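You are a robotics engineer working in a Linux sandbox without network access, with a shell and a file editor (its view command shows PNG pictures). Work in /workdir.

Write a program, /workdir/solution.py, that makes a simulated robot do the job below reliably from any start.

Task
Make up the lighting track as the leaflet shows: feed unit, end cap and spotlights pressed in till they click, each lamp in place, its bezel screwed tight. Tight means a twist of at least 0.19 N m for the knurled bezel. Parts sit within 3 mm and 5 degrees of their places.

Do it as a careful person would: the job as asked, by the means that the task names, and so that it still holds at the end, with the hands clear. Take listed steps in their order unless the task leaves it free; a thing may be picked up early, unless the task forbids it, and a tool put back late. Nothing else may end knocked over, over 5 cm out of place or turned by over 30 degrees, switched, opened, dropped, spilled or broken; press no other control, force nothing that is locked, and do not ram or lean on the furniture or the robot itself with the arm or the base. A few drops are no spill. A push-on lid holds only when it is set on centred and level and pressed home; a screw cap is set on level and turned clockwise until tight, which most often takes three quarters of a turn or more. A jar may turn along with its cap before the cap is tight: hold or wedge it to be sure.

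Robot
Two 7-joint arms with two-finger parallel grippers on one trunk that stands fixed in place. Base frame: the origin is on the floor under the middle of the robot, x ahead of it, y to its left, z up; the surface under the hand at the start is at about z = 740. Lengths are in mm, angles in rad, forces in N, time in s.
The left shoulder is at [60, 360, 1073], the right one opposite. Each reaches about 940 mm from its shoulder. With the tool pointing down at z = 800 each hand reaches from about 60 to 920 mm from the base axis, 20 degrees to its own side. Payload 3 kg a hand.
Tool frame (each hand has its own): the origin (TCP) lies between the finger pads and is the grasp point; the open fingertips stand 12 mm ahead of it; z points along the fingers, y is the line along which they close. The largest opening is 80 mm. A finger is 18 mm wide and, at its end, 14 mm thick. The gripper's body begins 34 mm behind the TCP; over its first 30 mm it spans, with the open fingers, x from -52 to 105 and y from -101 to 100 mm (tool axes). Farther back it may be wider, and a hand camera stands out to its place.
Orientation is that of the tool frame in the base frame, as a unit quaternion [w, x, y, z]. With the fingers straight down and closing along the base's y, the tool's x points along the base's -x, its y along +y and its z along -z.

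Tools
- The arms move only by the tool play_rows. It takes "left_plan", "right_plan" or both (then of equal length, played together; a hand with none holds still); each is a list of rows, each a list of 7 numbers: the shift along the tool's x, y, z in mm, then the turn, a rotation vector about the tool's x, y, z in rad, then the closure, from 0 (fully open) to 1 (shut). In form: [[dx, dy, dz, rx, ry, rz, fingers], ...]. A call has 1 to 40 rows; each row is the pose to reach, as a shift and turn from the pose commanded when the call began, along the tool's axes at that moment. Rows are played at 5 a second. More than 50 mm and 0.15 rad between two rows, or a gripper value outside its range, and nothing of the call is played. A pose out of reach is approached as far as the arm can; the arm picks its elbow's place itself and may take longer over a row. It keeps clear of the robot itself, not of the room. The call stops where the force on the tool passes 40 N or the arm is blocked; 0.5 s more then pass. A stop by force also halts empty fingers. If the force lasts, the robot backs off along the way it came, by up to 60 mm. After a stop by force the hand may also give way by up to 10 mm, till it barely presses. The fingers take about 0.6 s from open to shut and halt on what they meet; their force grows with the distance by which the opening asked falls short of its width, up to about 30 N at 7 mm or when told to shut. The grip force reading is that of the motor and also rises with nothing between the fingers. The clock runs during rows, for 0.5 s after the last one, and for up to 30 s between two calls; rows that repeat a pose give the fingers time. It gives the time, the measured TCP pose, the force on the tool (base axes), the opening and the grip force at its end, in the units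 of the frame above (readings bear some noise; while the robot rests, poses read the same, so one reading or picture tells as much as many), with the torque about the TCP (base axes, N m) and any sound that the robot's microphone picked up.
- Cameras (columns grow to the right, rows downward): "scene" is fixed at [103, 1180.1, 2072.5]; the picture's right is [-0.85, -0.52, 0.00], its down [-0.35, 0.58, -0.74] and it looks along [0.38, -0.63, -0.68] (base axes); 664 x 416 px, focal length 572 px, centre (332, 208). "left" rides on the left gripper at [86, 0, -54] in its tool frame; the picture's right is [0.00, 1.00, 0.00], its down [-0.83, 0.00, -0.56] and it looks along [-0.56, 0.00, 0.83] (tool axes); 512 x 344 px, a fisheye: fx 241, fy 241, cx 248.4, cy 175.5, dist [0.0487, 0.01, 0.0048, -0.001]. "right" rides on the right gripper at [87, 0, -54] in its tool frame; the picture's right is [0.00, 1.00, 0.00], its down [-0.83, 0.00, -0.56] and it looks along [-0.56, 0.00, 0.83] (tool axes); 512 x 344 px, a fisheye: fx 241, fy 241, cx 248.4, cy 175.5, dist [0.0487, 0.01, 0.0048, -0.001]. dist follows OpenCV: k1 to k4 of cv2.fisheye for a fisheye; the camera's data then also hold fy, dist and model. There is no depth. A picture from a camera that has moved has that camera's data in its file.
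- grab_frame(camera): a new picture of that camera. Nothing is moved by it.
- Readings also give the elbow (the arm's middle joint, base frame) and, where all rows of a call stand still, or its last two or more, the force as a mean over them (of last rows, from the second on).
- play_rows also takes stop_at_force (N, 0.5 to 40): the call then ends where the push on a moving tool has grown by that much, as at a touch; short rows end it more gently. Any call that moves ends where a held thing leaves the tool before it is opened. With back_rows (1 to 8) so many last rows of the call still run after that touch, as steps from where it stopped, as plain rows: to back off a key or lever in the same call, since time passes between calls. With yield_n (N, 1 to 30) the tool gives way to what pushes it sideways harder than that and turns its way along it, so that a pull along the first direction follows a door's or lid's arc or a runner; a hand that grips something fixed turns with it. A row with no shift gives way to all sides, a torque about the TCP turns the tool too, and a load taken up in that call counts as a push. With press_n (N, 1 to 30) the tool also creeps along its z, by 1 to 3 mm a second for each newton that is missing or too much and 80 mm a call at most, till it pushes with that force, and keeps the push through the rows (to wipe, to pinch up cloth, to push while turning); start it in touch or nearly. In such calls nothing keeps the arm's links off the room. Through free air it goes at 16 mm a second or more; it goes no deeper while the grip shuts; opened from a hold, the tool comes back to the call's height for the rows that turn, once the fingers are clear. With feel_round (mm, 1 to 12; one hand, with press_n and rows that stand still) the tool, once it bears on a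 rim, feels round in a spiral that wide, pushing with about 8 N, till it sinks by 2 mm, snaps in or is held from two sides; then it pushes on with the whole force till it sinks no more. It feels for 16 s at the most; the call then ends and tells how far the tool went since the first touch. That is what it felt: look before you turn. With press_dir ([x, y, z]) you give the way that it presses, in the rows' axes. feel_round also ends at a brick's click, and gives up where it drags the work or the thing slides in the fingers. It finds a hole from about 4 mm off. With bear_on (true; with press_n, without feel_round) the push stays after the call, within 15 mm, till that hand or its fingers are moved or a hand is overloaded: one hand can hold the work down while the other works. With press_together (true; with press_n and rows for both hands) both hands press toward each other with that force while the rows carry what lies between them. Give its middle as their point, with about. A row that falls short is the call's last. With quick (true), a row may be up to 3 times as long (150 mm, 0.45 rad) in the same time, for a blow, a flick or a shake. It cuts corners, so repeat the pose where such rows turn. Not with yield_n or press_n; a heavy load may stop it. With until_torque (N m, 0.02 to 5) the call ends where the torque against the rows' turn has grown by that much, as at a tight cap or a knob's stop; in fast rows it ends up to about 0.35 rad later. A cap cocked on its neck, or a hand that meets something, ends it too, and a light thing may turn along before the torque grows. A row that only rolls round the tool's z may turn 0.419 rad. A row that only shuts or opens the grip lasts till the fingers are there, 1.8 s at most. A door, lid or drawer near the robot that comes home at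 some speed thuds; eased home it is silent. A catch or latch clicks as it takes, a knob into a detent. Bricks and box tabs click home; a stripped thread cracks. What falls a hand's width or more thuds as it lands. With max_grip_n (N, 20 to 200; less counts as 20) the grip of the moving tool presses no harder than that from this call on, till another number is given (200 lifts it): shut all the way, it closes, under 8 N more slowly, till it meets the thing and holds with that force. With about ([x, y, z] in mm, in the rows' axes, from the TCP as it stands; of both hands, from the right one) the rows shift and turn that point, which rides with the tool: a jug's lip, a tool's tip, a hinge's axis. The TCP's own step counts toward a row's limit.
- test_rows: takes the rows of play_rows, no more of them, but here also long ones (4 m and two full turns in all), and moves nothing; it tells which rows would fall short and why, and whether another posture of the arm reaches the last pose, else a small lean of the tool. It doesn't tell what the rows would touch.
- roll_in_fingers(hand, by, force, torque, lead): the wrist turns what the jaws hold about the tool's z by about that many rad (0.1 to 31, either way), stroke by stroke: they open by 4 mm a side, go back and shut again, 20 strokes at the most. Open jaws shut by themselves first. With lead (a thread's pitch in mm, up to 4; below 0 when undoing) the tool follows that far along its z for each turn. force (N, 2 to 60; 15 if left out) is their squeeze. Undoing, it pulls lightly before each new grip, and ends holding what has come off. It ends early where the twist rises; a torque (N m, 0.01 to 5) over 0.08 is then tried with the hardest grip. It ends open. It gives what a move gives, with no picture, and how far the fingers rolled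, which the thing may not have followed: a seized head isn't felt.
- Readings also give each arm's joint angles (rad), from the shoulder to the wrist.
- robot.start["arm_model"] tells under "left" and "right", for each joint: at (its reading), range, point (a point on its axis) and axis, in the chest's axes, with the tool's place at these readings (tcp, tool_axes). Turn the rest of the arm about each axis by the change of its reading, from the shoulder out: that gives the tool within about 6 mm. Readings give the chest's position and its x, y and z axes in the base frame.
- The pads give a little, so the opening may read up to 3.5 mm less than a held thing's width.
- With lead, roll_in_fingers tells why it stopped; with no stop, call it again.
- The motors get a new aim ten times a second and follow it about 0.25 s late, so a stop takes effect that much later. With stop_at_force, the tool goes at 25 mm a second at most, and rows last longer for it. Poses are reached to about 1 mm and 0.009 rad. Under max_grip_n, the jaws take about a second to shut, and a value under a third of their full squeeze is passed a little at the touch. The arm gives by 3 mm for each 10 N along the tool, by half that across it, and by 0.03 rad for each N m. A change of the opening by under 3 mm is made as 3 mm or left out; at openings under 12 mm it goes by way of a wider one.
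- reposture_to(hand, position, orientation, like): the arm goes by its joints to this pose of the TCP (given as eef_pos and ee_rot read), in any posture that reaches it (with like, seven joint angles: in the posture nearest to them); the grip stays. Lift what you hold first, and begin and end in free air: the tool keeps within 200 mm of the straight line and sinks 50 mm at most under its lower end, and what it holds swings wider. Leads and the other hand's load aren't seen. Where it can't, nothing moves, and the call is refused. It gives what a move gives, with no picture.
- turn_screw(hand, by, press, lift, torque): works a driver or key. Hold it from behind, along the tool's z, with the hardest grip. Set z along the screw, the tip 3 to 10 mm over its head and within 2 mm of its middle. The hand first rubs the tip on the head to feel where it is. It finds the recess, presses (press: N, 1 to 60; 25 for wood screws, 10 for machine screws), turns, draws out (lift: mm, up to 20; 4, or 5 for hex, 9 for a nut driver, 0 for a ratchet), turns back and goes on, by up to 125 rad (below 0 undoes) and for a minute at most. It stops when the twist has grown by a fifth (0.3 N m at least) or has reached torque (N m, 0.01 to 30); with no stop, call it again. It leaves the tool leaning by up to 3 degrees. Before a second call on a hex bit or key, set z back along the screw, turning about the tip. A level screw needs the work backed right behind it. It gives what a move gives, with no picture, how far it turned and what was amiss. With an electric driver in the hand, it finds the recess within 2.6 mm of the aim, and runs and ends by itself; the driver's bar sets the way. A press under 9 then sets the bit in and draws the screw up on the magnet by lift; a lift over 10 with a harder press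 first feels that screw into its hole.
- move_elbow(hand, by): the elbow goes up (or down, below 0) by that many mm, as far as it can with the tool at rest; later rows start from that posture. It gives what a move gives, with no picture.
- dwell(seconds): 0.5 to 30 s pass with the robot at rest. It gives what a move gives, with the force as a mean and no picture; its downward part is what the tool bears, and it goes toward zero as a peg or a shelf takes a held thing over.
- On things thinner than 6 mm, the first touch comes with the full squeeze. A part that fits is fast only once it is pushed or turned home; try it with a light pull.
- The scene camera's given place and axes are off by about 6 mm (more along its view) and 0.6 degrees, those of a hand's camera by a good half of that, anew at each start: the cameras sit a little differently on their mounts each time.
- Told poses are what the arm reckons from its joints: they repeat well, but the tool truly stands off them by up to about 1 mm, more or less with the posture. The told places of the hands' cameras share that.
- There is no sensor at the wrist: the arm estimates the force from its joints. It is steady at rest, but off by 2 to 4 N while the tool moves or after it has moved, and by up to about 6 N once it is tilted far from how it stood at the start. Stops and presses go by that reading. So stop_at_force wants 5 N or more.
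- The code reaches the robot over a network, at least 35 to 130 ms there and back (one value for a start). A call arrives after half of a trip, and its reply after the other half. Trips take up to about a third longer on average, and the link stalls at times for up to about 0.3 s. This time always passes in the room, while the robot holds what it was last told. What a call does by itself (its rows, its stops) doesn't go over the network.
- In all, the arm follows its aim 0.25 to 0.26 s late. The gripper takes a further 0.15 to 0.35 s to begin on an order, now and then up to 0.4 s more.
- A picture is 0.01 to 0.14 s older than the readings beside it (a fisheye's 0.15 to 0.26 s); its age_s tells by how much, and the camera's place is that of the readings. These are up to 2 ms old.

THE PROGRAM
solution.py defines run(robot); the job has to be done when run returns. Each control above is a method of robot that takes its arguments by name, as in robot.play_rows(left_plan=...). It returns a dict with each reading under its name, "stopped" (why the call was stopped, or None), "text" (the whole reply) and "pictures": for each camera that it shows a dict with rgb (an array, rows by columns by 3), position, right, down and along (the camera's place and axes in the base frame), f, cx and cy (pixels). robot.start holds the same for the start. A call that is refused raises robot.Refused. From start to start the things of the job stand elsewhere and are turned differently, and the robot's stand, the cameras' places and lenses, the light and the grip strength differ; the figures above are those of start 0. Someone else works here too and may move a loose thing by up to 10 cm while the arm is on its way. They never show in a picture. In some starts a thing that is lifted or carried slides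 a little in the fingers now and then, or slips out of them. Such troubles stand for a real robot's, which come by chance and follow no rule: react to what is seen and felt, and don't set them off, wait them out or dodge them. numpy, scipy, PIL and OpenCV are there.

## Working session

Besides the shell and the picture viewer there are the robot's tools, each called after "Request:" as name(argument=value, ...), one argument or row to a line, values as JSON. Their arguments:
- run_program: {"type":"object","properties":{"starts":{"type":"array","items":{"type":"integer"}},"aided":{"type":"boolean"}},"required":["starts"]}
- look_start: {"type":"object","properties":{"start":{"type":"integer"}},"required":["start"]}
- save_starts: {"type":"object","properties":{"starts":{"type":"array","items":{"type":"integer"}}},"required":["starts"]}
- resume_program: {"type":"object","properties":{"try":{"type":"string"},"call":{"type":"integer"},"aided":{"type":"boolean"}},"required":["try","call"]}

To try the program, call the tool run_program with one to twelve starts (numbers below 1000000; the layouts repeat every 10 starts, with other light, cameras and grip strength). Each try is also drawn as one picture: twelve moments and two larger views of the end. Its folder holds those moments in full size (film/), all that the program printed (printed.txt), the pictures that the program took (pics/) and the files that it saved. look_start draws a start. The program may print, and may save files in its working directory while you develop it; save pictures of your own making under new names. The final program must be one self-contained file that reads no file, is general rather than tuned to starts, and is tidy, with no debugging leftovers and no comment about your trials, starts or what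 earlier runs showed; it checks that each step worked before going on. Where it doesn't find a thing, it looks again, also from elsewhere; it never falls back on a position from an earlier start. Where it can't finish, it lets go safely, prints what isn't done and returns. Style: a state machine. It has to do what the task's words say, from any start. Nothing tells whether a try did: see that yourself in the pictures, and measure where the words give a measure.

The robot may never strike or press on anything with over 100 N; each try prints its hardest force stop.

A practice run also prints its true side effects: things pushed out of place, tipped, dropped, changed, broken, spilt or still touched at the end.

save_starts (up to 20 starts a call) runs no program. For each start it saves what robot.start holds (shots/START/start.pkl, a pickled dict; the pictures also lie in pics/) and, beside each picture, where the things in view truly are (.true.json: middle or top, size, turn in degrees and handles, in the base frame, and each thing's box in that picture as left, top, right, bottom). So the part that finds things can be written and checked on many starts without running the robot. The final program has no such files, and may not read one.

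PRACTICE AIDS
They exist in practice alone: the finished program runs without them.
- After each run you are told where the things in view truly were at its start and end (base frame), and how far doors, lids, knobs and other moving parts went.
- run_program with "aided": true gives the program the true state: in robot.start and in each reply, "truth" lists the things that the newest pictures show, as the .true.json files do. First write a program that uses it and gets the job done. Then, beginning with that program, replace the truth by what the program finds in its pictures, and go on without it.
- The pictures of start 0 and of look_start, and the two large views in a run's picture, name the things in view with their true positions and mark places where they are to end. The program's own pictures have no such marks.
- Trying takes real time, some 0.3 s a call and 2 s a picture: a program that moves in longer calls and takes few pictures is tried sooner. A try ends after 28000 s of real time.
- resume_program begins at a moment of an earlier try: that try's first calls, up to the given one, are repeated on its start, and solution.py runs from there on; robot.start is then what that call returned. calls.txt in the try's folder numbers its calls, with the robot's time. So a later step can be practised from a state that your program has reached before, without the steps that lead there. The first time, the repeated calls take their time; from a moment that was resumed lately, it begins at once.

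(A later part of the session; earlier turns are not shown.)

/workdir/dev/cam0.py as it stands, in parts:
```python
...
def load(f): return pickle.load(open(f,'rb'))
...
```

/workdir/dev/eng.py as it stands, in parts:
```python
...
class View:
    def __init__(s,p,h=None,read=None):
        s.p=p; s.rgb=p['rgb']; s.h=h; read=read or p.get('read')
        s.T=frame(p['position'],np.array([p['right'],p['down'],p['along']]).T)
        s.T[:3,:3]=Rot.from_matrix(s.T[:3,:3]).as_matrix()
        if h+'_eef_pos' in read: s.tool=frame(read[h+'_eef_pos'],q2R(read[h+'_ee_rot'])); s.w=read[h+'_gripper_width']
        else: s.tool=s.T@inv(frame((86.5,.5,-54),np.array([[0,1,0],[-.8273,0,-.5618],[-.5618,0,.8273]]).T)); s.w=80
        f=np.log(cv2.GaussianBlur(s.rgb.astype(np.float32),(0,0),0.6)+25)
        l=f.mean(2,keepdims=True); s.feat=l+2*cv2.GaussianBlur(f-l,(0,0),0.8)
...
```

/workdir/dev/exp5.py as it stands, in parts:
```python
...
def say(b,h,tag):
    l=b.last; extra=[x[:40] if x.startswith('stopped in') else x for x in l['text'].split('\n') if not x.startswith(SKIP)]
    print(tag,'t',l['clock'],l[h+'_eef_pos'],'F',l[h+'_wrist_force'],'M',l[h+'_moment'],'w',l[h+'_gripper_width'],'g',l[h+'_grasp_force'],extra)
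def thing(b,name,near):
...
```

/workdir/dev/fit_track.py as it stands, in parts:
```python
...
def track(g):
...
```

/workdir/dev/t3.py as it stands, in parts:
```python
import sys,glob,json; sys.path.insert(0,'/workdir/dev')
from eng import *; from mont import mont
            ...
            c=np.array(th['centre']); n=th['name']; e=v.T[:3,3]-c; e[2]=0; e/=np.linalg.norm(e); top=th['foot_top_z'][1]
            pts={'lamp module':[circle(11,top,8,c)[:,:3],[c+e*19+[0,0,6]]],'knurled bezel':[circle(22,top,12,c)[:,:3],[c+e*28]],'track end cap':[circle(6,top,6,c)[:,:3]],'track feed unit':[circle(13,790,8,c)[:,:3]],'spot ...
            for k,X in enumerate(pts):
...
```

View /workdir/v/a.png

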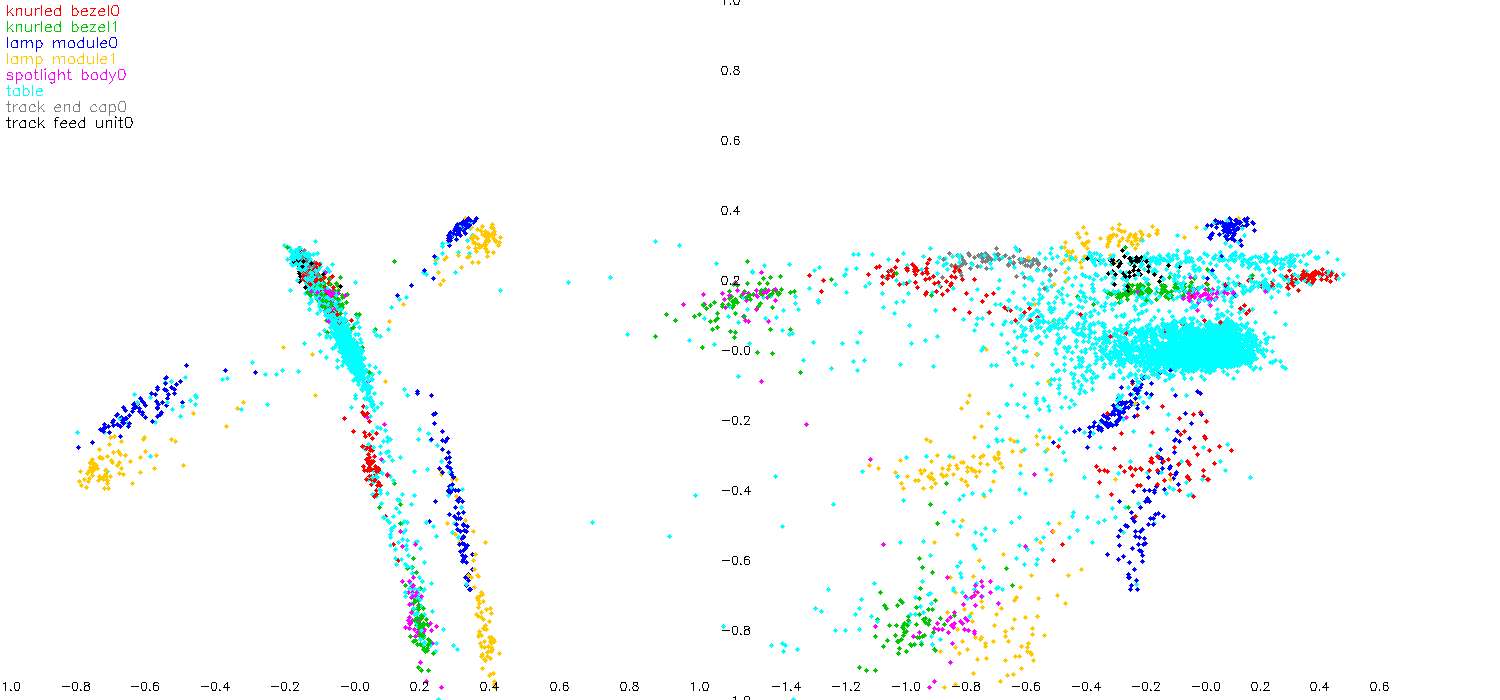

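```bash
mkdir -p /workdir/src; cd /workdir/src; cat > 10_geometry.py <<'E'
"""Make up a lighting track with a two-armed robot.

The hand cameras find every part by its colour and fix its pose by fitting the edges of a
model.  A planner picks a grasp that is in reach and clear of everything else, both where the
part lies and where it goes.  A state machine takes the parts in the leaflet's order and checks
each step by touch, sound and sight.  Lengths are in mm, angles in rad, forces in N; poses are
4 x 4 matrices in the base frame.
"""
from dataclasses import dataclass, field

import cv2
import numpy as np
from scipy.spatial.transform import Rotation

TABLE = 740.0
WORKSPACE = ((400.0, 1060.0), (-520.0, 860.0))      # x and y range in which parts are sought
UP = np.array([0.0, 0.0, 1.0])
DOWN = np.diag([-1.0, 1.0, -1.0])                   # the tool's axes with the fingers straight down

inv = np.linalg.inv
norm = np.linalg.norm


# ---------------------------------------------------------------------------- poses and solids

def turn(x=0.0, y=0.0, z=0.0):
    return Rotation.from_rotvec([x, y, z]).as_matrix()


def turn_vector(R):
    return Rotation.from_matrix(R).as_rotvec()


def frame(p=(0.0, 0.0, 0.0), R=None):
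    T = np.eye(4)
    T[:3, 3] = p
    if R is not None:
        T[:3, :3] = R
    return T


def apply(T, points):
    return np.asarray(points, float) @ T[:3, :3].T + T[:3, 3]


def shifted(T, by):
    return frame(by) @ T


def lifted(T, by):
    return shifted(T, by * UP)


def angle_between(A, B):
    return norm(turn_vector(A[:3, :3].T @ B[:3, :3]))


def wrap(angle):
    return (angle + np.pi) % (2 * np.pi) - np.pi


def grid(*axes):
    return np.stack(np.meshgrid(*axes, indexing="ij"), -1).reshape(-1, len(axes))


class Box:
    def __init__(self, xs, ys, zs):
        self.low, self.high = np.sort(np.array([xs, ys, zs], float)).T

    def span(self, origin, rays, grow):
        """The stretch of each ray that lies inside."""
        a, b = (self.low - grow - origin) / rays, (self.high + grow - origin) / rays
        return np.minimum(a, b).max(1), np.maximum(a, b).min(1)

    def distance(self, points):
        gap = np.maximum(self.low - points, points - self.high)
        return norm(np.maximum(gap, 0), axis=1) + np.minimum(gap.max(1), 0)

    def skin(self, step):
        points = grid(*[np.linspace(a, b, 2 + int((b - a) / step)) for a, b in zip(self.low, self.high)])
        return points[self.distance(points) > -1e-6]


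class Tube:
    """A cylinder about z, with or without a bore."""

    def __init__(self, radius, zs, bore=0.0):
        self.radius, self.bore = radius, bore
        self.low, self.high = np.array([[-radius, -radius, zs[0]], [radius, radius, zs[1]]], float)

    def span(self, origin, rays, grow):
        a, b = (rays[:, :2] ** 2).sum(1), rays[:, :2] @ origin[:2]

        def within(radius):
            square = b * b - a * (origin[:2] @ origin[:2] - radius ** 2)
            root = np.sqrt(np.maximum(square, 0))
            return np.where(square > 0, (-b - root) / a, np.inf), np.where(square > 0, (root - b) / a, -np.inf)

        enter, leave = within(self.radius + grow)
        ends = np.array([[self.low[2] - grow], [self.high[2] + grow]]) - origin[2]
        enter = np.maximum(enter, (ends / rays[:, 2]).min(0))
        leave = np.minimum(leave, (ends / rays[:, 2]).max(0))
        if self.bore:
            first, last = within(self.bore - grow)
            enter = np.where((first <= enter) & (enter < last), last, enter)
        return enter, leave

    def distance(self, points):
        radial = norm(points[:, :2], axis=1) - self.radius
        axial = np.maximum(self.low[2] - points[:, 2], points[:, 2] - self.high[2])
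        return np.hypot(np.maximum(radial, 0), np.maximum(axial, 0)) + np.minimum(np.maximum(radial, axial), 0)

    def skin(self, step):
        heights = np.linspace(self.low[2], self.high[2], 2 + int((self.high[2] - self.low[2]) / step))
        return np.vstack([circle(self.radius, z, 4 + int(7 * self.radius / step))[:, :3] for z in heights])


def cast(solids, T, eye, rays, grow=0.0):
    """How many ray lengths it is from the eye to the solids at pose T; inf where they are missed."""
    origin, rays = apply(inv(T), eye), rays @ T[:3, :3]
    rays = np.where(np.abs(rays) < 1e-9, 1e-9, rays)
    depth = np.full(len(rays), np.inf)
    for solid in solids:
        enter, leave = solid.span(origin, rays, grow)
        depth = np.where((enter < leave) & (leave > 0), np.minimum(depth, enter), depth)
    return depth


# Edges are sampled as rows of a point and a unit tangent.

def line(a, b, count):
    a, b = np.array(a, float), np.array(b, float)
    along = np.arange(1, count + 1)[:, None] / (count + 1)
    return np.c_[a + along * (b - a), np.tile((b - a) / norm(b - a), (count, 1))]


def circle(radius, z, count=40):
    a = np.arange(count) * 2 * np.pi / count
    return np.c_[radius * np.cos(a), radius * np.sin(a), np.full(count, z), -np.sin(a), np.cos(a), 0 * a]


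def outline(corners, spacing):
    return np.vstack([line(a, b, max(2, int(norm(np.subtract(a, b)) / spacing)))
                      for a, b in zip(corners, corners[1:] + corners[:1])])


def box_edges(box, spacing):
    (x0, y0, z0), (x1, y1, z1) = box.low, box.high
    corners = [(x0, y0), (x1, y0), (x1, y1), (x0, y1)]
    return np.vstack([outline([(*c, z) for c in corners], spacing) for z in (z0, z1)]
                     + [line((*c, z0), (*c, z1), max(2, int((z1 - z0) / spacing))) for c in corners])


def sticker(xs, y, zs):
    return outline([(xs[0], y, zs[0]), (xs[1], y, zs[0]), (xs[1], y, zs[1]), (xs[0], y, zs[1])], 5)


@dataclass(eq=False)
class Shape:
    """A rigid model.  Its first `coloured` solids have the part's colour."""
    solids: list
    lines: list = field(default_factory=list)
    flanks: tuple = ()              # (radius, z range) of cylinders whose outline shows
    coloured: int = 99
    round: bool = False

    def __post_init__(self):
        low = np.min([s.low for s in self.solids], 0)
        high = np.max([s.high for s in self.solids], 0)
        self.centre, self.radius = (low + high) / 2, norm(high - low) / 2
        self.skin = np.vstack([s.skin(max(7.0, self.radius / 14)) for s in self.solids])

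    def edges(self, eye):
        """The edges for an eye that is given in the shape's own frame."""
        edges = list(self.lines)
        for radius, (z0, z1) in self.flanks:
            spread = np.arccos(min(1.0, radius / norm(eye[:2])))
            for a in np.arctan2(eye[1], eye[0]) + np.array([-spread, spread]):
                x, y = radius * np.cos(a), radius * np.sin(a)
                edges.append(line((x, y, z0), (x, y, z1), max(2, int((z1 - z0) / 2.5))))
        return np.vstack(edges)

    def distance(self, T, points):
        points = apply(inv(T), points)
        return np.min([s.distance(points) for s in self.solids], 0)


E
cat > 20_models.py <<'E'
# ---------------------------------------------------------------------------- the things

# The track's x runs from the feed end to the cap end, its stickers face -y, and z = 0 is the
# table.  Parts that click in have their origin on the face that comes to lie on the track.
TRACK_TOP = 36.0
POCKETS = (-155.0, -65.0, 25.0, 115.0)
CAP_POCKET = 186.0
TONGUE = 16.0
BLOCK_TOP = 22.0
CUP_FLOOR, CUP_RIM = 84.0, 104.0    # heights on a spotlight body
BEZEL_TIGHT = 92.3                  # height of a tight bezel's lower edge on the body
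THREAD_TRAVEL, THREAD_PITCH = 3.0, 1.5


def track_shape():
    top, web = TRACK_TOP, TRACK_TOP - 5
    solids = [Box((194, 200), (-8, 8), (0, top)), Box((-200, 200), (-8, 8), (0, 17))]
    lines = [line((200, -18, top), (200, 18, top), 8), line((194, -8, top), (194, 8, top), 4)]
    for side in (-1, 1):
        solids.append(Box((-200, 200), (8 * side, 18 * side), (0, top)))
        lines += [line((-200, y * side, top), (194, y * side, top), 50) for y in (8, 18)]
        lines += [line((x, 18 * side, 5), (x, 18 * side, top), 5) for x in (-200, 200)]
        for x in (-110, 70):
            solids.append(Box((x - 12, x + 12), (18 * side, 42 * side), (0, 2.5)))
            lines.append(line((x - 12, 42 * side, 2.5), (x + 12, 42 * side, 2.5), 5))
            lines += [line((x + dx, 21 * side, 2.5), (x + dx, 42 * side, 2.5), 5) for dx in (-12, 12)]
    ends = [-200] + [x + dx for x in POCKETS for dx in (-28, 28)] + [CAP_POCKET - 8]
    solids += [Box(xs, (-9, 9), (0, web)) for xs in zip(ends[::2], ends[1::2])]
    lines += [line((x, -8, web), (x, 8, web), 6) for x in ends]
    lines += [sticker((x - 16, x + 16), -18.2, (12, 30)) for x in POCKETS[1:]]
    return Shape(solids, lines)


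def feed_shape():
    case = Box((-36.6, 36.6), (-17.7, 17.7), (0, 28))
    return Shape([case, Tube(8.7, (28, 48)), Box((-26, 26), (-7, 7), (-TONGUE, 0))],
                 [box_edges(case, 5), sticker((-17, 17), -18, (7, 21))], [(8.7, (34, 43))], coloured=2)


def body_shape():
    base = Box((-32.7, 32.7), (-14.5, 14.5), (0, 19.5))
    return Shape([base, Tube(6, (19, 30)), Tube(25, (30, 62)), Tube(26, (62, CUP_FLOOR)),
                  Tube(26, (CUP_FLOOR, 90), 19.5), Tube(23.6, (90, CUP_RIM), 19.5),
                  Box((-26, 26), (-7, 7), (-TONGUE, 0))],
                 [box_edges(base, 4), circle(23.6, CUP_RIM), circle(19.5, CUP_RIM), circle(26, 62)],
                 [(26, (63, 88))], coloured=6)


def cap_shape():
    solids = [Box((-11.3, 19.3), (-17.7, 17.7), (0, 12.6)), Box((-7, 7), (-7, 7), (-15, 0)),
              Box((15.3, 19.3), (-17.7, 17.7), (-15, 0))]
    return Shape(solids, [box_edges(solids[0], 3.5)]
                 + [line((x, y, -14), (x, y, -1), 4) for box in solids[1:] for x, y in
                    grid([box.low[0], box.high[0]], [box.low[1], box.high[1]])]
                 + [outline([(15.3, -17.7, -15), (19.3, -17.7, -15), (19.3, 17.7, -15), (15.3, 17.7, -15)], 6)])


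TRACK, FEED, BODY, CAP = track_shape(), feed_shape(), body_shape(), cap_shape()
LAMP = Shape([Tube(19, (12.5, 31.6)), Tube(18.5, (0, 12.5))],
             [circle(19, 31.6), circle(19, 12.5), circle(3.5, 31.8, 12)], [(19, (14, 30))], coloured=1, round=True)
BEZEL = Shape([Tube(27.7, (26, 28.7), 16), Tube(28, (0, 26), 24.5)],
              [circle(27.7, 28.7), circle(16, 28.7)], [(28, (3, 24))], round=True)
BLOCK = Shape([Box((-95, 95), (-72, 72), (0, BLOCK_TOP))])
BLOCK_SLOTS = grid([-48.0, 48.0], [-43.0, 43.0], [BLOCK_TOP])
SHEET = Shape([Box((-210, 210), (0, 12), (0, 300))])    # the leaflet, hinged back about its x
SHEET_LEAN = turn(x=-0.49)


@dataclass(eq=False)
class Thing:
    name: str
    shape: Shape
    colour: str
    seat: tuple = None              # where it belongs, in the track's frame
    pose: np.ndarray = None
    done: bool = False
    failures: int = 0

    def centre(self):
        return apply(self.pose, self.shape.centre)


def leaflet_steps():
    """The parts in the order in which the leaflet puts them on."""
    spots = list(zip(POCKETS[1:], ("black", "white", "gold"), ("orange", "pink", "green")))
    return ([Thing("feed unit", FEED, "grey", (POCKETS[0], 0, TRACK_TOP)),
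             Thing("end cap", CAP, "black", (CAP_POCKET, 0, TRACK_TOP))]
            + [Thing(f"{finish} spotlight", BODY, finish, (x, 0, TRACK_TOP)) for x, finish, _ in spots]
            + [Thing(f"{tint} lamp", LAMP, tint, (x, 0, TRACK_TOP + CUP_FLOOR)) for x, _, tint in spots]
            + [Thing(f"{finish} bezel", BEZEL, finish, (x, 0, TRACK_TOP + BEZEL_TIGHT)) for x, finish, _ in spots])


def finger_solids(opening):
    return [Box((-half, half), (side * (opening / 2 + inner), side * (opening / 2 + outer)), zs)
            for side in (-1, 1)
            for half, inner, outer, zs in ((9, 0, 14, (-6, 12)), (10, 10, 22, (-16, -6)), (11, 12, 28, (-34, -16)))]


PALM = Shape([Box((-21, 21), (-102, 102), (-60, -34)), Box((-30, 30), (-104, 104), (-118, -60)),
              Box((-53, -28), (-17, 17), (-84, -43)), Box((74, 110), (-16, 16), (-86, -47)),
              Box((30, 74), (-8, 8), (-100, -72)), Tube(47, (-290, -105))])


E
cat > 30_vision.py <<'E'
# ---------------------------------------------------------------------------- vision

ALIKE = {"white": ("white", "grey"), "grey": ("white", "grey", "black"), "black": ("black", "grey", "white", "gold", "wood")}
LENS_FIELD = 1.08                   # rad from its axis within which the fisheye gives a picture


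def ramp(value, off, on):
    return np.clip((value - off) / (on - off), 0, 1)


class View:
    """One picture of a hand camera, with the arm that took it."""

    def __init__(self, picture, arm):
        self.arm, self.told_tool, self.opening = arm, arm.told_pose(), arm.opening
        axes = np.array([picture["right"], picture["down"], picture["along"]], float).T
        self.told = frame(picture["position"], Rotation.from_matrix(axes).as_matrix())
        self.focal = np.array([picture["f"], picture["fy"]])
        self.middle = np.array([picture["cx"], picture["cy"]])
        self.bend = np.r_[np.asarray(picture["dist"], float)[::-1], 1.0]
        self.rgb = cv2.GaussianBlur(picture["rgb"].astype(np.float32), (0, 0), 0.6)
        self.size = np.array(self.rgb.shape[1::-1])
        grey = self.rgb.mean(2, keepdims=True)
        self.contrast = grey + 2 * cv2.GaussianBlur(self.rgb - grey, (0, 0), 0.8)
        self.colours = None

    # -- geometry

    @property
    def camera(self):
        return shifted(self.told @ self.arm.mount_error, self.arm.offset)

    @property
    def tool(self):
        return shifted(self.told_tool, self.arm.offset)

    @property
    def eye(self):
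        return self.camera[:3, 3]

    def project(self, points, camera=None):
        q = apply(inv(self.camera if camera is None else camera), points)
        radius = np.hypot(q[..., 0], q[..., 1]) + 1e-9
        angle = np.minimum(np.arctan2(radius, q[..., 2]), 1.5)
        return self.middle + self.focal * q[..., :2] * (angle * np.polyval(self.bend, angle ** 2) / radius)[..., None]

    def rays(self, pixels):
        q = (pixels - self.middle) / self.focal
        radius = norm(q, axis=1) + 1e-9
        table = np.linspace(0, 1.5, 300)
        angle = np.interp(radius, table * np.polyval(self.bend, table ** 2), table)
        return np.c_[q * (np.sin(angle) / radius)[:, None], np.cos(angle)] @ self.camera[:3, :3].T

    def on_plane(self, pixels, z):
        rays = self.rays(pixels)
        return self.eye + rays * ((z - self.eye[2]) / np.minimum(rays[:, 2], -1e-3))[:, None]

    def covers(self, pixels, border=4):
        inside = ((pixels >= border) & (pixels < self.size - 1 - border)).all(-1)
        return inside & (norm((pixels - self.middle) / self.focal, axis=-1) < LENS_FIELD)

    def hand_depth(self, rays):
        return cast(PALM.solids[:1] + finger_solids(self.opening), self.tool, self.eye, rays, 2.5)

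    def shows(self, points, others=()):
        """Which points are in the picture and not behind the hand or other things."""
        rays = points - self.eye
        seen = self.covers(self.project(points)) & (self.hand_depth(rays) > 1)
        for thing in others:
            seen &= cast(thing.shape.solids, thing.pose, self.eye, rays, -0.3) > 0.995
        return seen

    def sample(self, image, pixels):
        """The image's values at the nearest pixels; 0 outside the picture."""
        at = np.clip(np.round(pixels).astype(int), 0, self.size - 1)
        return image[at[..., 1], at[..., 0]] * self.covers(pixels, 0)

    # -- colours

    def colour(self, name):
        """How well each pixel has a colour, from -1 to 1, judged against the table's wood."""
        if self.colours is None:
            self.colours = self.sort_colours()
        return 2 * self.colours[name] - 1

    def sort_colours(self):
        pixels = grid(np.arange(0, self.size[0], 5), np.arange(0, self.size[1], 5))
        on_table = self.on_plane(pixels, TABLE)
        pixels = pixels[self.shows(on_table) & in_workspace(on_table, 70)]
        logs = np.log(cv2.GaussianBlur(self.rgb, (0, 0), 0.7) + 8)
        wood = logs[pixels[:, 1], pixels[:, 0]] if len(pixels) > 20 else logs[::5, ::5].reshape(-1, 3)
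        warmth = wood[:, 0] - wood[:, 2]
        likely = (warmth > 0.22) & (warmth < 0.7)
        logs = logs - np.median(wood[likely] if likely.sum() > 20 else wood, 0)
        light, red, blue = logs.mean(2), logs[..., 0] - logs[..., 1], logs[..., 2] - logs[..., 1]
        tint = red + 0.25 * blue
        plain = ramp(np.abs(red + 0.5 * blue), 0.2, 0.12)
        neutral = ramp(blue, 0.07, 0.14) * plain
        return {"green": ramp(tint, -0.2, -0.4),
                "pink": ramp(tint, 0.12, 0.26) * ramp(blue, 0.0, 0.12),
                "orange": ramp(tint, 0.07, 0.14) * ramp(blue, -0.05, -0.2),
                "gold": ramp(blue, -0.1, -0.24) * ramp(np.abs(tint), 0.14, 0.08),
                "white": neutral * ramp(light, -0.75, -0.4),
                "grey": neutral * ramp(light, -1.2, -0.9) * ramp(light, 0.35, 0.15),
                "black": np.maximum(neutral * ramp(light, -0.35, -0.55),
                                    ramp(light, -0.8, -1.1) * ramp(blue, -0.2, -0.05) * plain),
                "wood": ramp(np.abs(blue), 0.16, 0.1) * ramp(np.abs(red), 0.14, 0.08) * ramp(light, -0.7, -0.5)}

    # -- edges

    def edges_of(self, shape, T, others):
        """The model's edge points that can be seen, with their pixels and the normals there."""
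        edges = shape.edges(apply(inv(T), self.eye))
        points = apply(T, edges[:, :3])
        seen = self.shows(points, others) & (cast(shape.solids, T, self.eye, points - self.eye, -0.3) > 1)
        pixels = self.project(points[seen])
        along = self.project(apply(T, edges[seen, :3] + 0.5 * edges[seen, 3:])) - pixels
        along /= norm(along, axis=1, keepdims=True) + 1e-9
        return edges[seen, :3], pixels, along[:, ::-1] * [-1, 1]

    def nearest_edges(self, pixels, normals, reach):
        """The offset along each normal to the likeliest edge within reach, and its strength."""
        steps = np.arange(-reach - 1, reach + 1.01, 0.5)
        spots = pixels[:, None] + steps[:, None] * normals[:, None]
        along = (normals[:, ::-1] * [-1, 1])[:, None]
        profile = np.mean([cv2.remap(self.contrast, (spots + k * along).astype(np.float32), None, cv2.INTER_CUBIC)
                           for k in (-1.5, 0, 1.5)], 0)
        slope = np.sqrt(((profile[:, 2:] - profile[:, :-2]) ** 2).mean(2))
        before, at, after = slope[:, :-2], slope[:, 1:-1], slope[:, 2:]
        offset = steps[2:-2] + 0.25 * (before - after) / np.minimum(before - 2 * at + after, -1e-9)
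        strength = at * ((at >= before) & (at > after)) / (profile[:, 2:-2].mean(2) + 25)
        best = (np.minimum(strength, 0.2) * np.exp(-(steps[2:-2] / reach) ** 2)).argmax(1)
        rows = np.arange(len(pixels))
        return np.clip(offset[rows, best], -reach - 1, reach + 1), strength[rows, best]


def in_workspace(points, inset=0.0):
    low, high = np.array(WORKSPACE).T
    return ((points[..., :2] > low + inset) & (points[..., :2] < high - inset)).all(-1)


def nudged(T, pivot, axes, step):
    """T after a shift and a turn about a pivot, both given along some axes."""
    R = turn(*(axes @ step[3:6]))
    return frame(pivot + axes @ step[:3] - R @ pivot, R) @ T


def fit_edges(views, shape, T, slack, others=(), reaches=(5, 3, 2, 2), axes=np.eye(3), pivot=None):
    """Lay a model's edges on those in the pictures.

    slack holds how far the pose may be off, as three shifts and three turns along axes.  Six
    more numbers also let the camera move on its mount.  Returns the pose, the share of its
    edges that the pictures bear out, and the camera's move.
    """
    slack = np.r_[slack, np.zeros(12 - len(slack))]
    free = np.nonzero(slack)[0]
    pivot = apply(T, shape.centre) if pivot is None else pivot
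    step, support = np.zeros(12), 0.0

    def project(view, points, step):
        return view.project(apply(nudged(T, pivot, axes, step), points),
                            view.camera @ frame(step[6:9], turn(*step[9:])))

    for reach in reaches:
        slopes, gaps, strengths = [], [], []
        for view in views:
            points, _, normals = view.edges_of(shape, nudged(T, pivot, axes, step), others)
            if len(points):
                pixels = project(view, points, step)
                gap, strength = view.nearest_edges(pixels, normals, reach)
                slopes.append(np.stack([((project(view, points, step + 0.01 * slack * (np.arange(12) == k)) - pixels)
                                         * normals).sum(1) / 0.01 for k in free], 1))
                gaps.append(gap)
                strengths.append(strength)
        if sum(map(len, gaps)) < 12:
            return T, 0.0, np.eye(4)
        slopes, gaps, strengths = np.vstack(slopes), np.concatenate(gaps), np.concatenate(strengths)
        change = np.zeros(len(free))
        for scale in np.array([1.0, 0.5, 0.3, 0.2, 0.2]) * reach:
            weight = ramp(strengths, 0.015, 0.1) / (1 + ((gaps - slopes @ change) / scale) ** 2)
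            change = np.linalg.solve(slopes.T * weight @ slopes + np.eye(len(free)),
                                     slopes.T @ (weight * gaps) - step[free] / slack[free])
        step[free] += change * slack[free]
        support = np.mean(ramp(strengths, 0.015, 0.05) * ramp(np.abs(gaps - slopes @ change), 1.6, 0.8))
    return nudged(T, pivot, axes, step), support, frame(step[6:9], turn(*step[9:]))


def sweep(views, colour, inside, outside, places):
    """Of places (x, y, yaw) on the table, the pose where points inside have a colour and those outside don't."""
    scores = np.zeros(len(places))
    cos, sin = np.cos(places[:, 2:]), np.sin(places[:, 2:])
    for view in views:
        pixels = grid(np.arange(view.size[1]), np.arange(view.size[0]))[:, ::-1]
        free = np.isinf(view.hand_depth(view.rays(pixels))).reshape(view.size[::-1])
        image = cv2.GaussianBlur(view.colour(colour) * free, (0, 0), 1.2)
        for points, sign in ((inside, 1), (outside, -1)):
            for x, y, z in points:
                at = np.c_[places[:, :1] + cos * x - sin * y, places[:, 1:2] + sin * x + cos * y, TABLE + z + 0 * cos]
                scores += sign * view.sample(image, view.project(at)) / len(points)
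    x, y, yaw = places[scores.argmax()]
    return (x, y, yaw), scores.max() / 2 / len(views)


def around(place, span, step, swing, turn_step):
    shifts = np.arange(-span, span + 1e-6, step)
    return np.array(place) + grid(shifts, shifts, np.arange(-swing, swing + 1e-6, turn_step))


def on_table(place):
    return frame((place[0], place[1], TABLE), turn(z=place[2]))


def find_track(view):
    """The track's pose and the share of its edges that fit."""
    spots = grid(*[np.arange(a, b, 8.0) for a, b in WORKSPACE], [TABLE + TRACK_TOP])
    spots = spots[view.sample(cv2.blur(view.colour("white"), (7, 7)), view.project(spots)) > -0.3]
    yaws = np.arange(0, np.pi, 0.07)
    places = np.c_[np.repeat(spots[:, :2], len(yaws), 0), np.tile(yaws, len(spots))]
    if not len(places):
        return None, 0.0
    inside = grid(np.linspace(-190, 190, 9), [-13, 13], [TRACK_TOP])
    outside = np.vstack([grid(np.linspace(-170, 170, 5), [-60, 60], [TRACK_TOP]), grid([-222, 222], [-8, 8], [TRACK_TOP])])
    place, _ = sweep([view], "white", inside, outside, places)
    fits = [fit_edges([view], TRACK, on_table(place) @ frame((along, across, 0), turn(z=flip)),
                      (15, 15, 3, 0, 0, 0.1), reaches=(6, 4, 3, 2))[:2]
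            for flip in (0, np.pi) for along in (-10, 0, 10) for across in (-9, 0, 9)]
    return max(fits, key=lambda fit: fit[1])


def find_leaflet(views):
    """The pose of the leaning sheet and how well it shows."""
    inside = grid(np.linspace(-198, 198, 7), [0], [10, 60, 150]) @ SHEET_LEAN.T
    outside = np.vstack([grid(np.linspace(-198, 198, 7), [-16], [0]), grid([-228, 228], [0], [10, 100, 150]) @ SHEET_LEAN.T])
    places = grid(np.arange(700, 1200, 14), np.arange(-400, 700, 16), np.arange(-0.8, 0.81, 0.08) - np.pi / 2)
    place, _ = sweep(views, "white", inside, outside, places)
    place, score = sweep(views, "white", inside, outside, around(place, 24, 3, 0.1, 0.02))
    return on_table(place) @ frame(R=SHEET_LEAN), score


class Search:
    """Looks for one part in one picture, leaving aside what other things explain."""

    def __init__(self, view, part, others):
        self.view, self.shape, self.others = view, part.shape, others
        pixels = grid(np.arange(0, view.size[1], 2), np.arange(0, view.size[0], 2))[:, ::-1] + 0.5
        rays = view.rays(pixels)
        depth = np.where(view.covers(pixels, 0), view.hand_depth(rays), 0)
        alike = np.zeros(len(rays), bool)
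        for thing in others:
            offset = thing.centre() - view.eye
            near = (rays @ offset) ** 2 > offset @ offset - (thing.shape.radius + 3) ** 2
            hit = cast(thing.shape.solids, thing.pose, view.eye, rays[near], 2.0)
            depth[near] = np.minimum(depth[near], hit)
            if thing.colour in ALIKE.get(part.colour, (part.colour,)):
                alike[near] |= np.isfinite(hit)

        def full_size(image):
            return image.reshape(-(-view.size[1] // 2), -1).repeat(2, 0).repeat(2, 1)[:view.size[1], :view.size[0]]

        self.depth, self.colour = full_size(depth), view.colour(part.colour)
        self.unexplained = np.where(full_size(alike), np.minimum(self.colour, 0), self.colour)

    def seeds(self, z, count, near=None, within=None):
        """The points at height z where most of the part's colour is seen."""
        view, step = self.view, 4.0
        axes = [np.arange(a, b, step) for a, b in WORKSPACE]
        points = grid(*axes, [z])
        image = np.maximum(self.unexplained, 0) * (self.depth > 150)
        amount = view.sample(image, view.project(points)).reshape(len(axes[0]), -1).astype(np.float32)
        amount = cv2.GaussianBlur(amount, (0, 0), 0.4 * self.shape.radius / step).ravel()
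        if near is not None:
            amount[norm(points[:, :2] - near[:2], axis=1) > within] = 0
        found = []
        while len(found) < count and amount.max() > 0.15:
            found.append(points[amount.argmax()])
            amount[norm(points - found[-1], axis=1) < 1.2 * self.shape.radius] = 0
        return found

    def slide(self, T, travel):
        """Slide the part's outline over the picture by up to travel; the best level shift and its score."""
        view, shape = self.view, self.shape
        centre = apply(T, shape.centre)
        middle, distance = view.project(centre), norm(centre - view.eye)
        if not view.covers(middle, -30) or distance < shape.radius + 15:
            return T, -1.0
        scale = view.focal[0] / distance
        stride = max(1, int(shape.radius * scale / 26))
        half, play = int(1.35 * shape.radius * scale / stride) + 4, int(np.ceil(travel * scale / stride))
        steps = np.arange(-half - play, half + play + 1) * stride
        pixels = (np.round(middle) + grid(steps, steps)).reshape(len(steps), -1, 2)
        rays = view.rays(pixels[play:len(steps) - play, play:len(steps) - play].reshape(-1, 2))
        floor = (TABLE - view.eye[2]) / np.minimum(rays[:, 2], -1e-3)
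        coloured = cast(shape.solids[:shape.coloured], T, view.eye, rays)
        rest = cast(shape.solids[shape.coloured:], T, view.eye, rays)
        inside = ((coloured < floor) & (coloured <= rest)).reshape(2 * half + 1, -1).astype(np.uint8)
        if not inside.any():
            return T, -1.0
        rim = cv2.dilate(inside, np.ones((3, 3), np.uint8), iterations=max(2, int(5 * scale / stride))) - inside
        clear = view.sample(self.depth > distance - 0.5 * shape.radius, pixels)
        image = (view.sample(self.unexplained, pixels) * clear).astype(np.float32)
        template = (inside / inside.sum() - rim / rim.sum()).astype(np.float32)
        scores = cv2.matchTemplate(image, template, cv2.TM_CCORR) / 2
        shift = (np.array(np.unravel_index(scores.argmax(), scores.shape)) - play) * stride
        return shifted(T, view.on_plane((middle + shift)[None], centre[2])[0] - centre), float(scores.max())

    def judge(self, T, travel=12.0):
        """Refine a guess at a resting part; the pose and a score of up to 1."""
        T, _ = self.slide(T, travel)
        slack = (6, 6, 0.7, 0, 0, 0 if self.shape.round and abs(T[2, 2]) > 0.9 else 0.15)
        T, support, _ = fit_edges([self.view], self.shape, T, slack, self.others, reaches=(4, 3, 2, 2))
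        return T, 0.6 * self.slide(T, 0)[1] + 0.4 * support

    def best(self, rests, near=None, within=None):
        """The best (pose, score) over all seeds and over rests, which are poses above x = y = 0."""
        guesses = []
        heights = np.array([apply(rest, self.shape.centre)[2] for rest in rests])
        for seed in self.seeds(np.median(heights), 5, near, within):
            for rest, height in zip(rests, heights):
                place = self.view.on_plane(self.view.project(seed)[None], height)[0]
                guesses.append(self.slide(shifted(rest, place - apply(rest, self.shape.centre)), 0.7 * self.shape.radius))
        guesses.sort(key=lambda guess: -guess[1])
        fits = [self.judge(T, 8) for T, score in guesses[:8] if score > max(0.15, guesses[0][1] - 0.15)]
        return max(fits, key=lambda fit: fit[1], default=(None, 0.0))


def upright_rests(shape):
    """The poses in which a part is supplied."""
    height = {FEED: BLOCK_TOP, BODY: BLOCK_TOP, CAP: 15.0}.get(shape, 0.0)
    yaws = [0.0] if shape.round else np.arange(0, np.pi if shape is BODY else 2 * np.pi, np.pi / 12)
    return [frame((0, 0, TABLE + height), turn(z=yaw)) for yaw in yaws]


E
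cat > ../dev/off.py <<'E'
import sys,glob,json,pickle,time,os
for f in sorted(glob.glob('/workdir/src/[1-8]*.py')): exec(compile(open(f).read(),f,'exec'))
sys.path.insert(0,'/workdir/dev'); from mont import mont
np.set_printoptions(precision=2,suppress=True,linewidth=170)
class FakeArm:
    def __init__(s,h): s.side=h; s.offset=np.zeros(3); s.mount_error=np.eye(4)
    def told_pose(s): return s.T
def mkview(p,h,read,arm=None):
    a=arm or FakeArm(h); q=read[h+'_ee_rot']; a.T=frame(read[h+'_eef_pos'],Rotation.from_quat([*q[1:],q[0]]).as_matrix()); a.opening=read[h+'_gripper_width']
    return View(p,a)
def loadv(f,h,arm=None):
    p=pickle.load(open(f,'rb')); return mkview(p,h,p['read'],arm)
def draw(view,items,sc=2):
    im=cv2.resize(np.clip(view.rgb[...,::-1],0,255).astype(np.uint8),None,fx=sc,fy=sc,interpolation=cv2.INTER_CUBIC)
    for shape,T in items:
        px=view.edges_of(shape,T,())[1] if shape.lines else view.project(apply(T,shape.skin))
        for q in px: cv2.circle(im,tuple(int(a) for a in np.round(q*sc+(sc-1)/2)),1,(0,255,0),-1)
    return np.ascontiguousarray(im[::-1,::-1])
KIND={'track feed unit':FEED,'track end cap':CAP,'spotlight body':BODY,'lamp module':LAMP,'knurled bezel':BEZEL}
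def yawof(T): return np.degrees(np.arctan2(T[1,0],T[0,0]))
E
cat > ../dev/t4.py <<'E'
exec(open('/workdir/dev/off.py').read())
for s in map(int,sys.argv[1:]):
    d=pickle.load(open(f'/workdir/shots/{s}/start.pkl','rb')); V=[mkview(d['pictures'][h],h,d) for h in('left','right')]
    truth={(t['name'],tuple(t['centre'])):t for c in('left','right','scene') for t in json.load(open(f'/workdir/shots/{s}/pics/000_{c}.true.json'))['things']}.values()
    t0=time.time(); T,q=find_track(V[0]); t1=time.time(); L,ql=find_leaflet(V); t2=time.time()
    known=[Thing('track',TRACK,'grey',pose=T),Thing('leaf',SHEET,'white',pose=L)]
    out=f'{s}: track {T[:3,3]} {yawof(T):.1f} q{q:.2f} leaf {L[:2,3]} {yawof(L):.0f} q{ql:.2f} |'
    for p in sorted(leaflet_steps(),key=lambda p:-p.shape.radius):
        P,sc=max((Search(v,p,known).best(upright_rests(p.shape)) for v in V),key=lambda f:f[1])
        if P is None: out+=f' {p.name}: NONE'; continue
        p.pose=P; known.append(p); t=min((t for t in truth if KIND.get(t['name']) is p.shape),key=lambda t:norm(p.centre()[:2]-t['centre'][:2]))
        e=norm(p.centre()[:2]-t['centre'][:2]); dy=np.degrees(wrap(np.radians(yawof(P)-t['yaw'])*(2 if p.shape is BODY else 1)))/(2 if p.shape is BODY else 1)
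        out+=f" {''.join(w[:2] for w in p.name.split())} {sc:.2f} {e:.0f}"+('' if p.shape.round else f'/{dy:.0f}')
    print(out,f'[{t1-t0:.1f} {t2-t1:.1f} {time.time()-t2:.1f}]',flush=True)
E
cd ..; export OMP_NUM_THREADS=1 OPENBLAS_NUM_THREADS=1; python3 dev/t4.py 0 1 2 3 4 5 6 7 8 9
```

```text
0: track [721.8  148.63 741.62] -89.7 q0.95 leaf [980.  90.] -90 q0.55 | blsp 0.80 3/-0 whsp 0.46 736/90 gosp 0.65 4/0 feun 0.56 100/-12 blbe 0.85 4 whbe 0.65 4 gobe 0.88 14 orla 0.88 5 pila 0.75 6 grla 0.94 3 enca 0.82 3/1 [1.8 1.0 6.8]
1: track [722.09 144.68 742.12] -90.0 q0.96 leaf [958. 122.] -104 q0.48 | blsp 0.75 6/-5 whsp 0.47 843/70 gosp 0.86 5/1 feun 0.58 1013/-30 blbe 0.82 13 whbe 0.66 4 gobe 0.90 10 orla 0.92 4 pila 0.88 3 grla 0.92 5 enca 0.86 8/-1 [1.3 1.0 6.0]
2: track [724.56 152.16 741.42] -90.1 q0.96 leaf [927.  29.] -104 q0.62 | blsp 0.58 6/-2 whsp 0.42 944/-32 gosp 0.72 4/2 feun 0.50 268/82 blbe 0.84 7 whbe 0.64 1 gobe 0.92 9 orla 0.88 1 pila 0.90 8 grla 0.94 1 enca 0.87 2/-1 [1.9 1.1 6.9]
3: track [721.55 248.77 743.85] -90.3 q0.97 leaf [907. 311.] -106 q0.72 | blsp 0.51 1097/31 whsp 0.80 7/-1 gosp 0.88 4/2 feun 0.80 5/-0 blbe 0.87 7 whbe 0.69 6 gobe 0.83 2 orla 0.92 4 pila 0.90 6 grla 0.94 5 enca 0.85 4/-3 [1.3 1.0 6.5]
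4: track [727.2  145.27 745.7 ] -89.8 q0.93 leaf [938.  93.] -106 q0.54 | blsp 0.71 6/-2 whsp 0.46 762/-61 gosp 0.76 12/-0 feun 0.60 994/14 blbe 0.91 18 whbe 0.66 5 gobe 0.92 14 orla 0.87 13 pila 0.86 5 grla 0.94 5 enca 0.83 10/-0 [1.9 1.0 6.7]
5: track [726.38 149.89 741.13] -89.5 q0.96 leaf [899.  70.] -96 q0.54 | blsp 0.63 1/-2 whsp 0.58 2/1 gosp 0.76 2/1 feun 0.79 0/-180 blbe 0.76 11 whbe 0.68 5 gobe 0.25 158 orla 0.94 4 pila 0.91 8 grla 0.94 5 enca 0.80 2/-1 [1.6 1.1 6.5]
6: track [647.7  719.11 739.3 ] 56.0 q0.47 leaf [1008.  221.] -98 q0.42 | blsp 0.56 8/2 whsp 0.25 261/-58 gosp 0.83 4/0 feun 0.45 973/116 blbe 0.86 4 whbe 0.60 3 gobe 0.87 3 orla 0.94 2 pila 0.93 2 grla 0.94 2 enca 0.78 1/-2 [1.4 1.1 7.4]
7: track [721.05 152.3  740.45] -90.3 q0.94 leaf [921. 109.] -83 q0.61 | blsp 0.73 2/-6 whsp 0.39 893/-90 gosp 0.78 10/-0 feun 0.75 7/179 blbe 0.80 9 whbe 0.67 5 gobe 0.86 6 orla 0.93 3 pila 0.92 5 grla 0.94 4 enca 0.83 5/-1 [1.8 1.4 8.8]
8: track [720.64 144.75 737.83] -90.3 q0.95 leaf [1033.   64.] -74 q0.47 | blsp 0.67 11/-2 whsp 0.73 8/1 gosp 0.79 8/-2 feun 0.50 957/43 blbe 0.83 2 whbe 0.75 8 gobe 0.87 8 orla 0.93 7 pila 0.92 8 grla 0.95 4 enca 0.82 6/-5 [2.1 1.1 7.7]
9: track [721.93 146.04 740.38] -90.1 q0.97 leaf [983. 240.] -83 q0.51 | blsp 0.71 6/22 whsp 0.83 10/-4 gosp 0.84 10/-6 feun 0.73 8/1 blbe 0.80 1 whbe 0.78 4 gobe 0.92 5 orla 0.93 4 pila 0.94 5 grla 0.94 1 enca 0.85 6/2 [1.2 1.1 5.7]
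```

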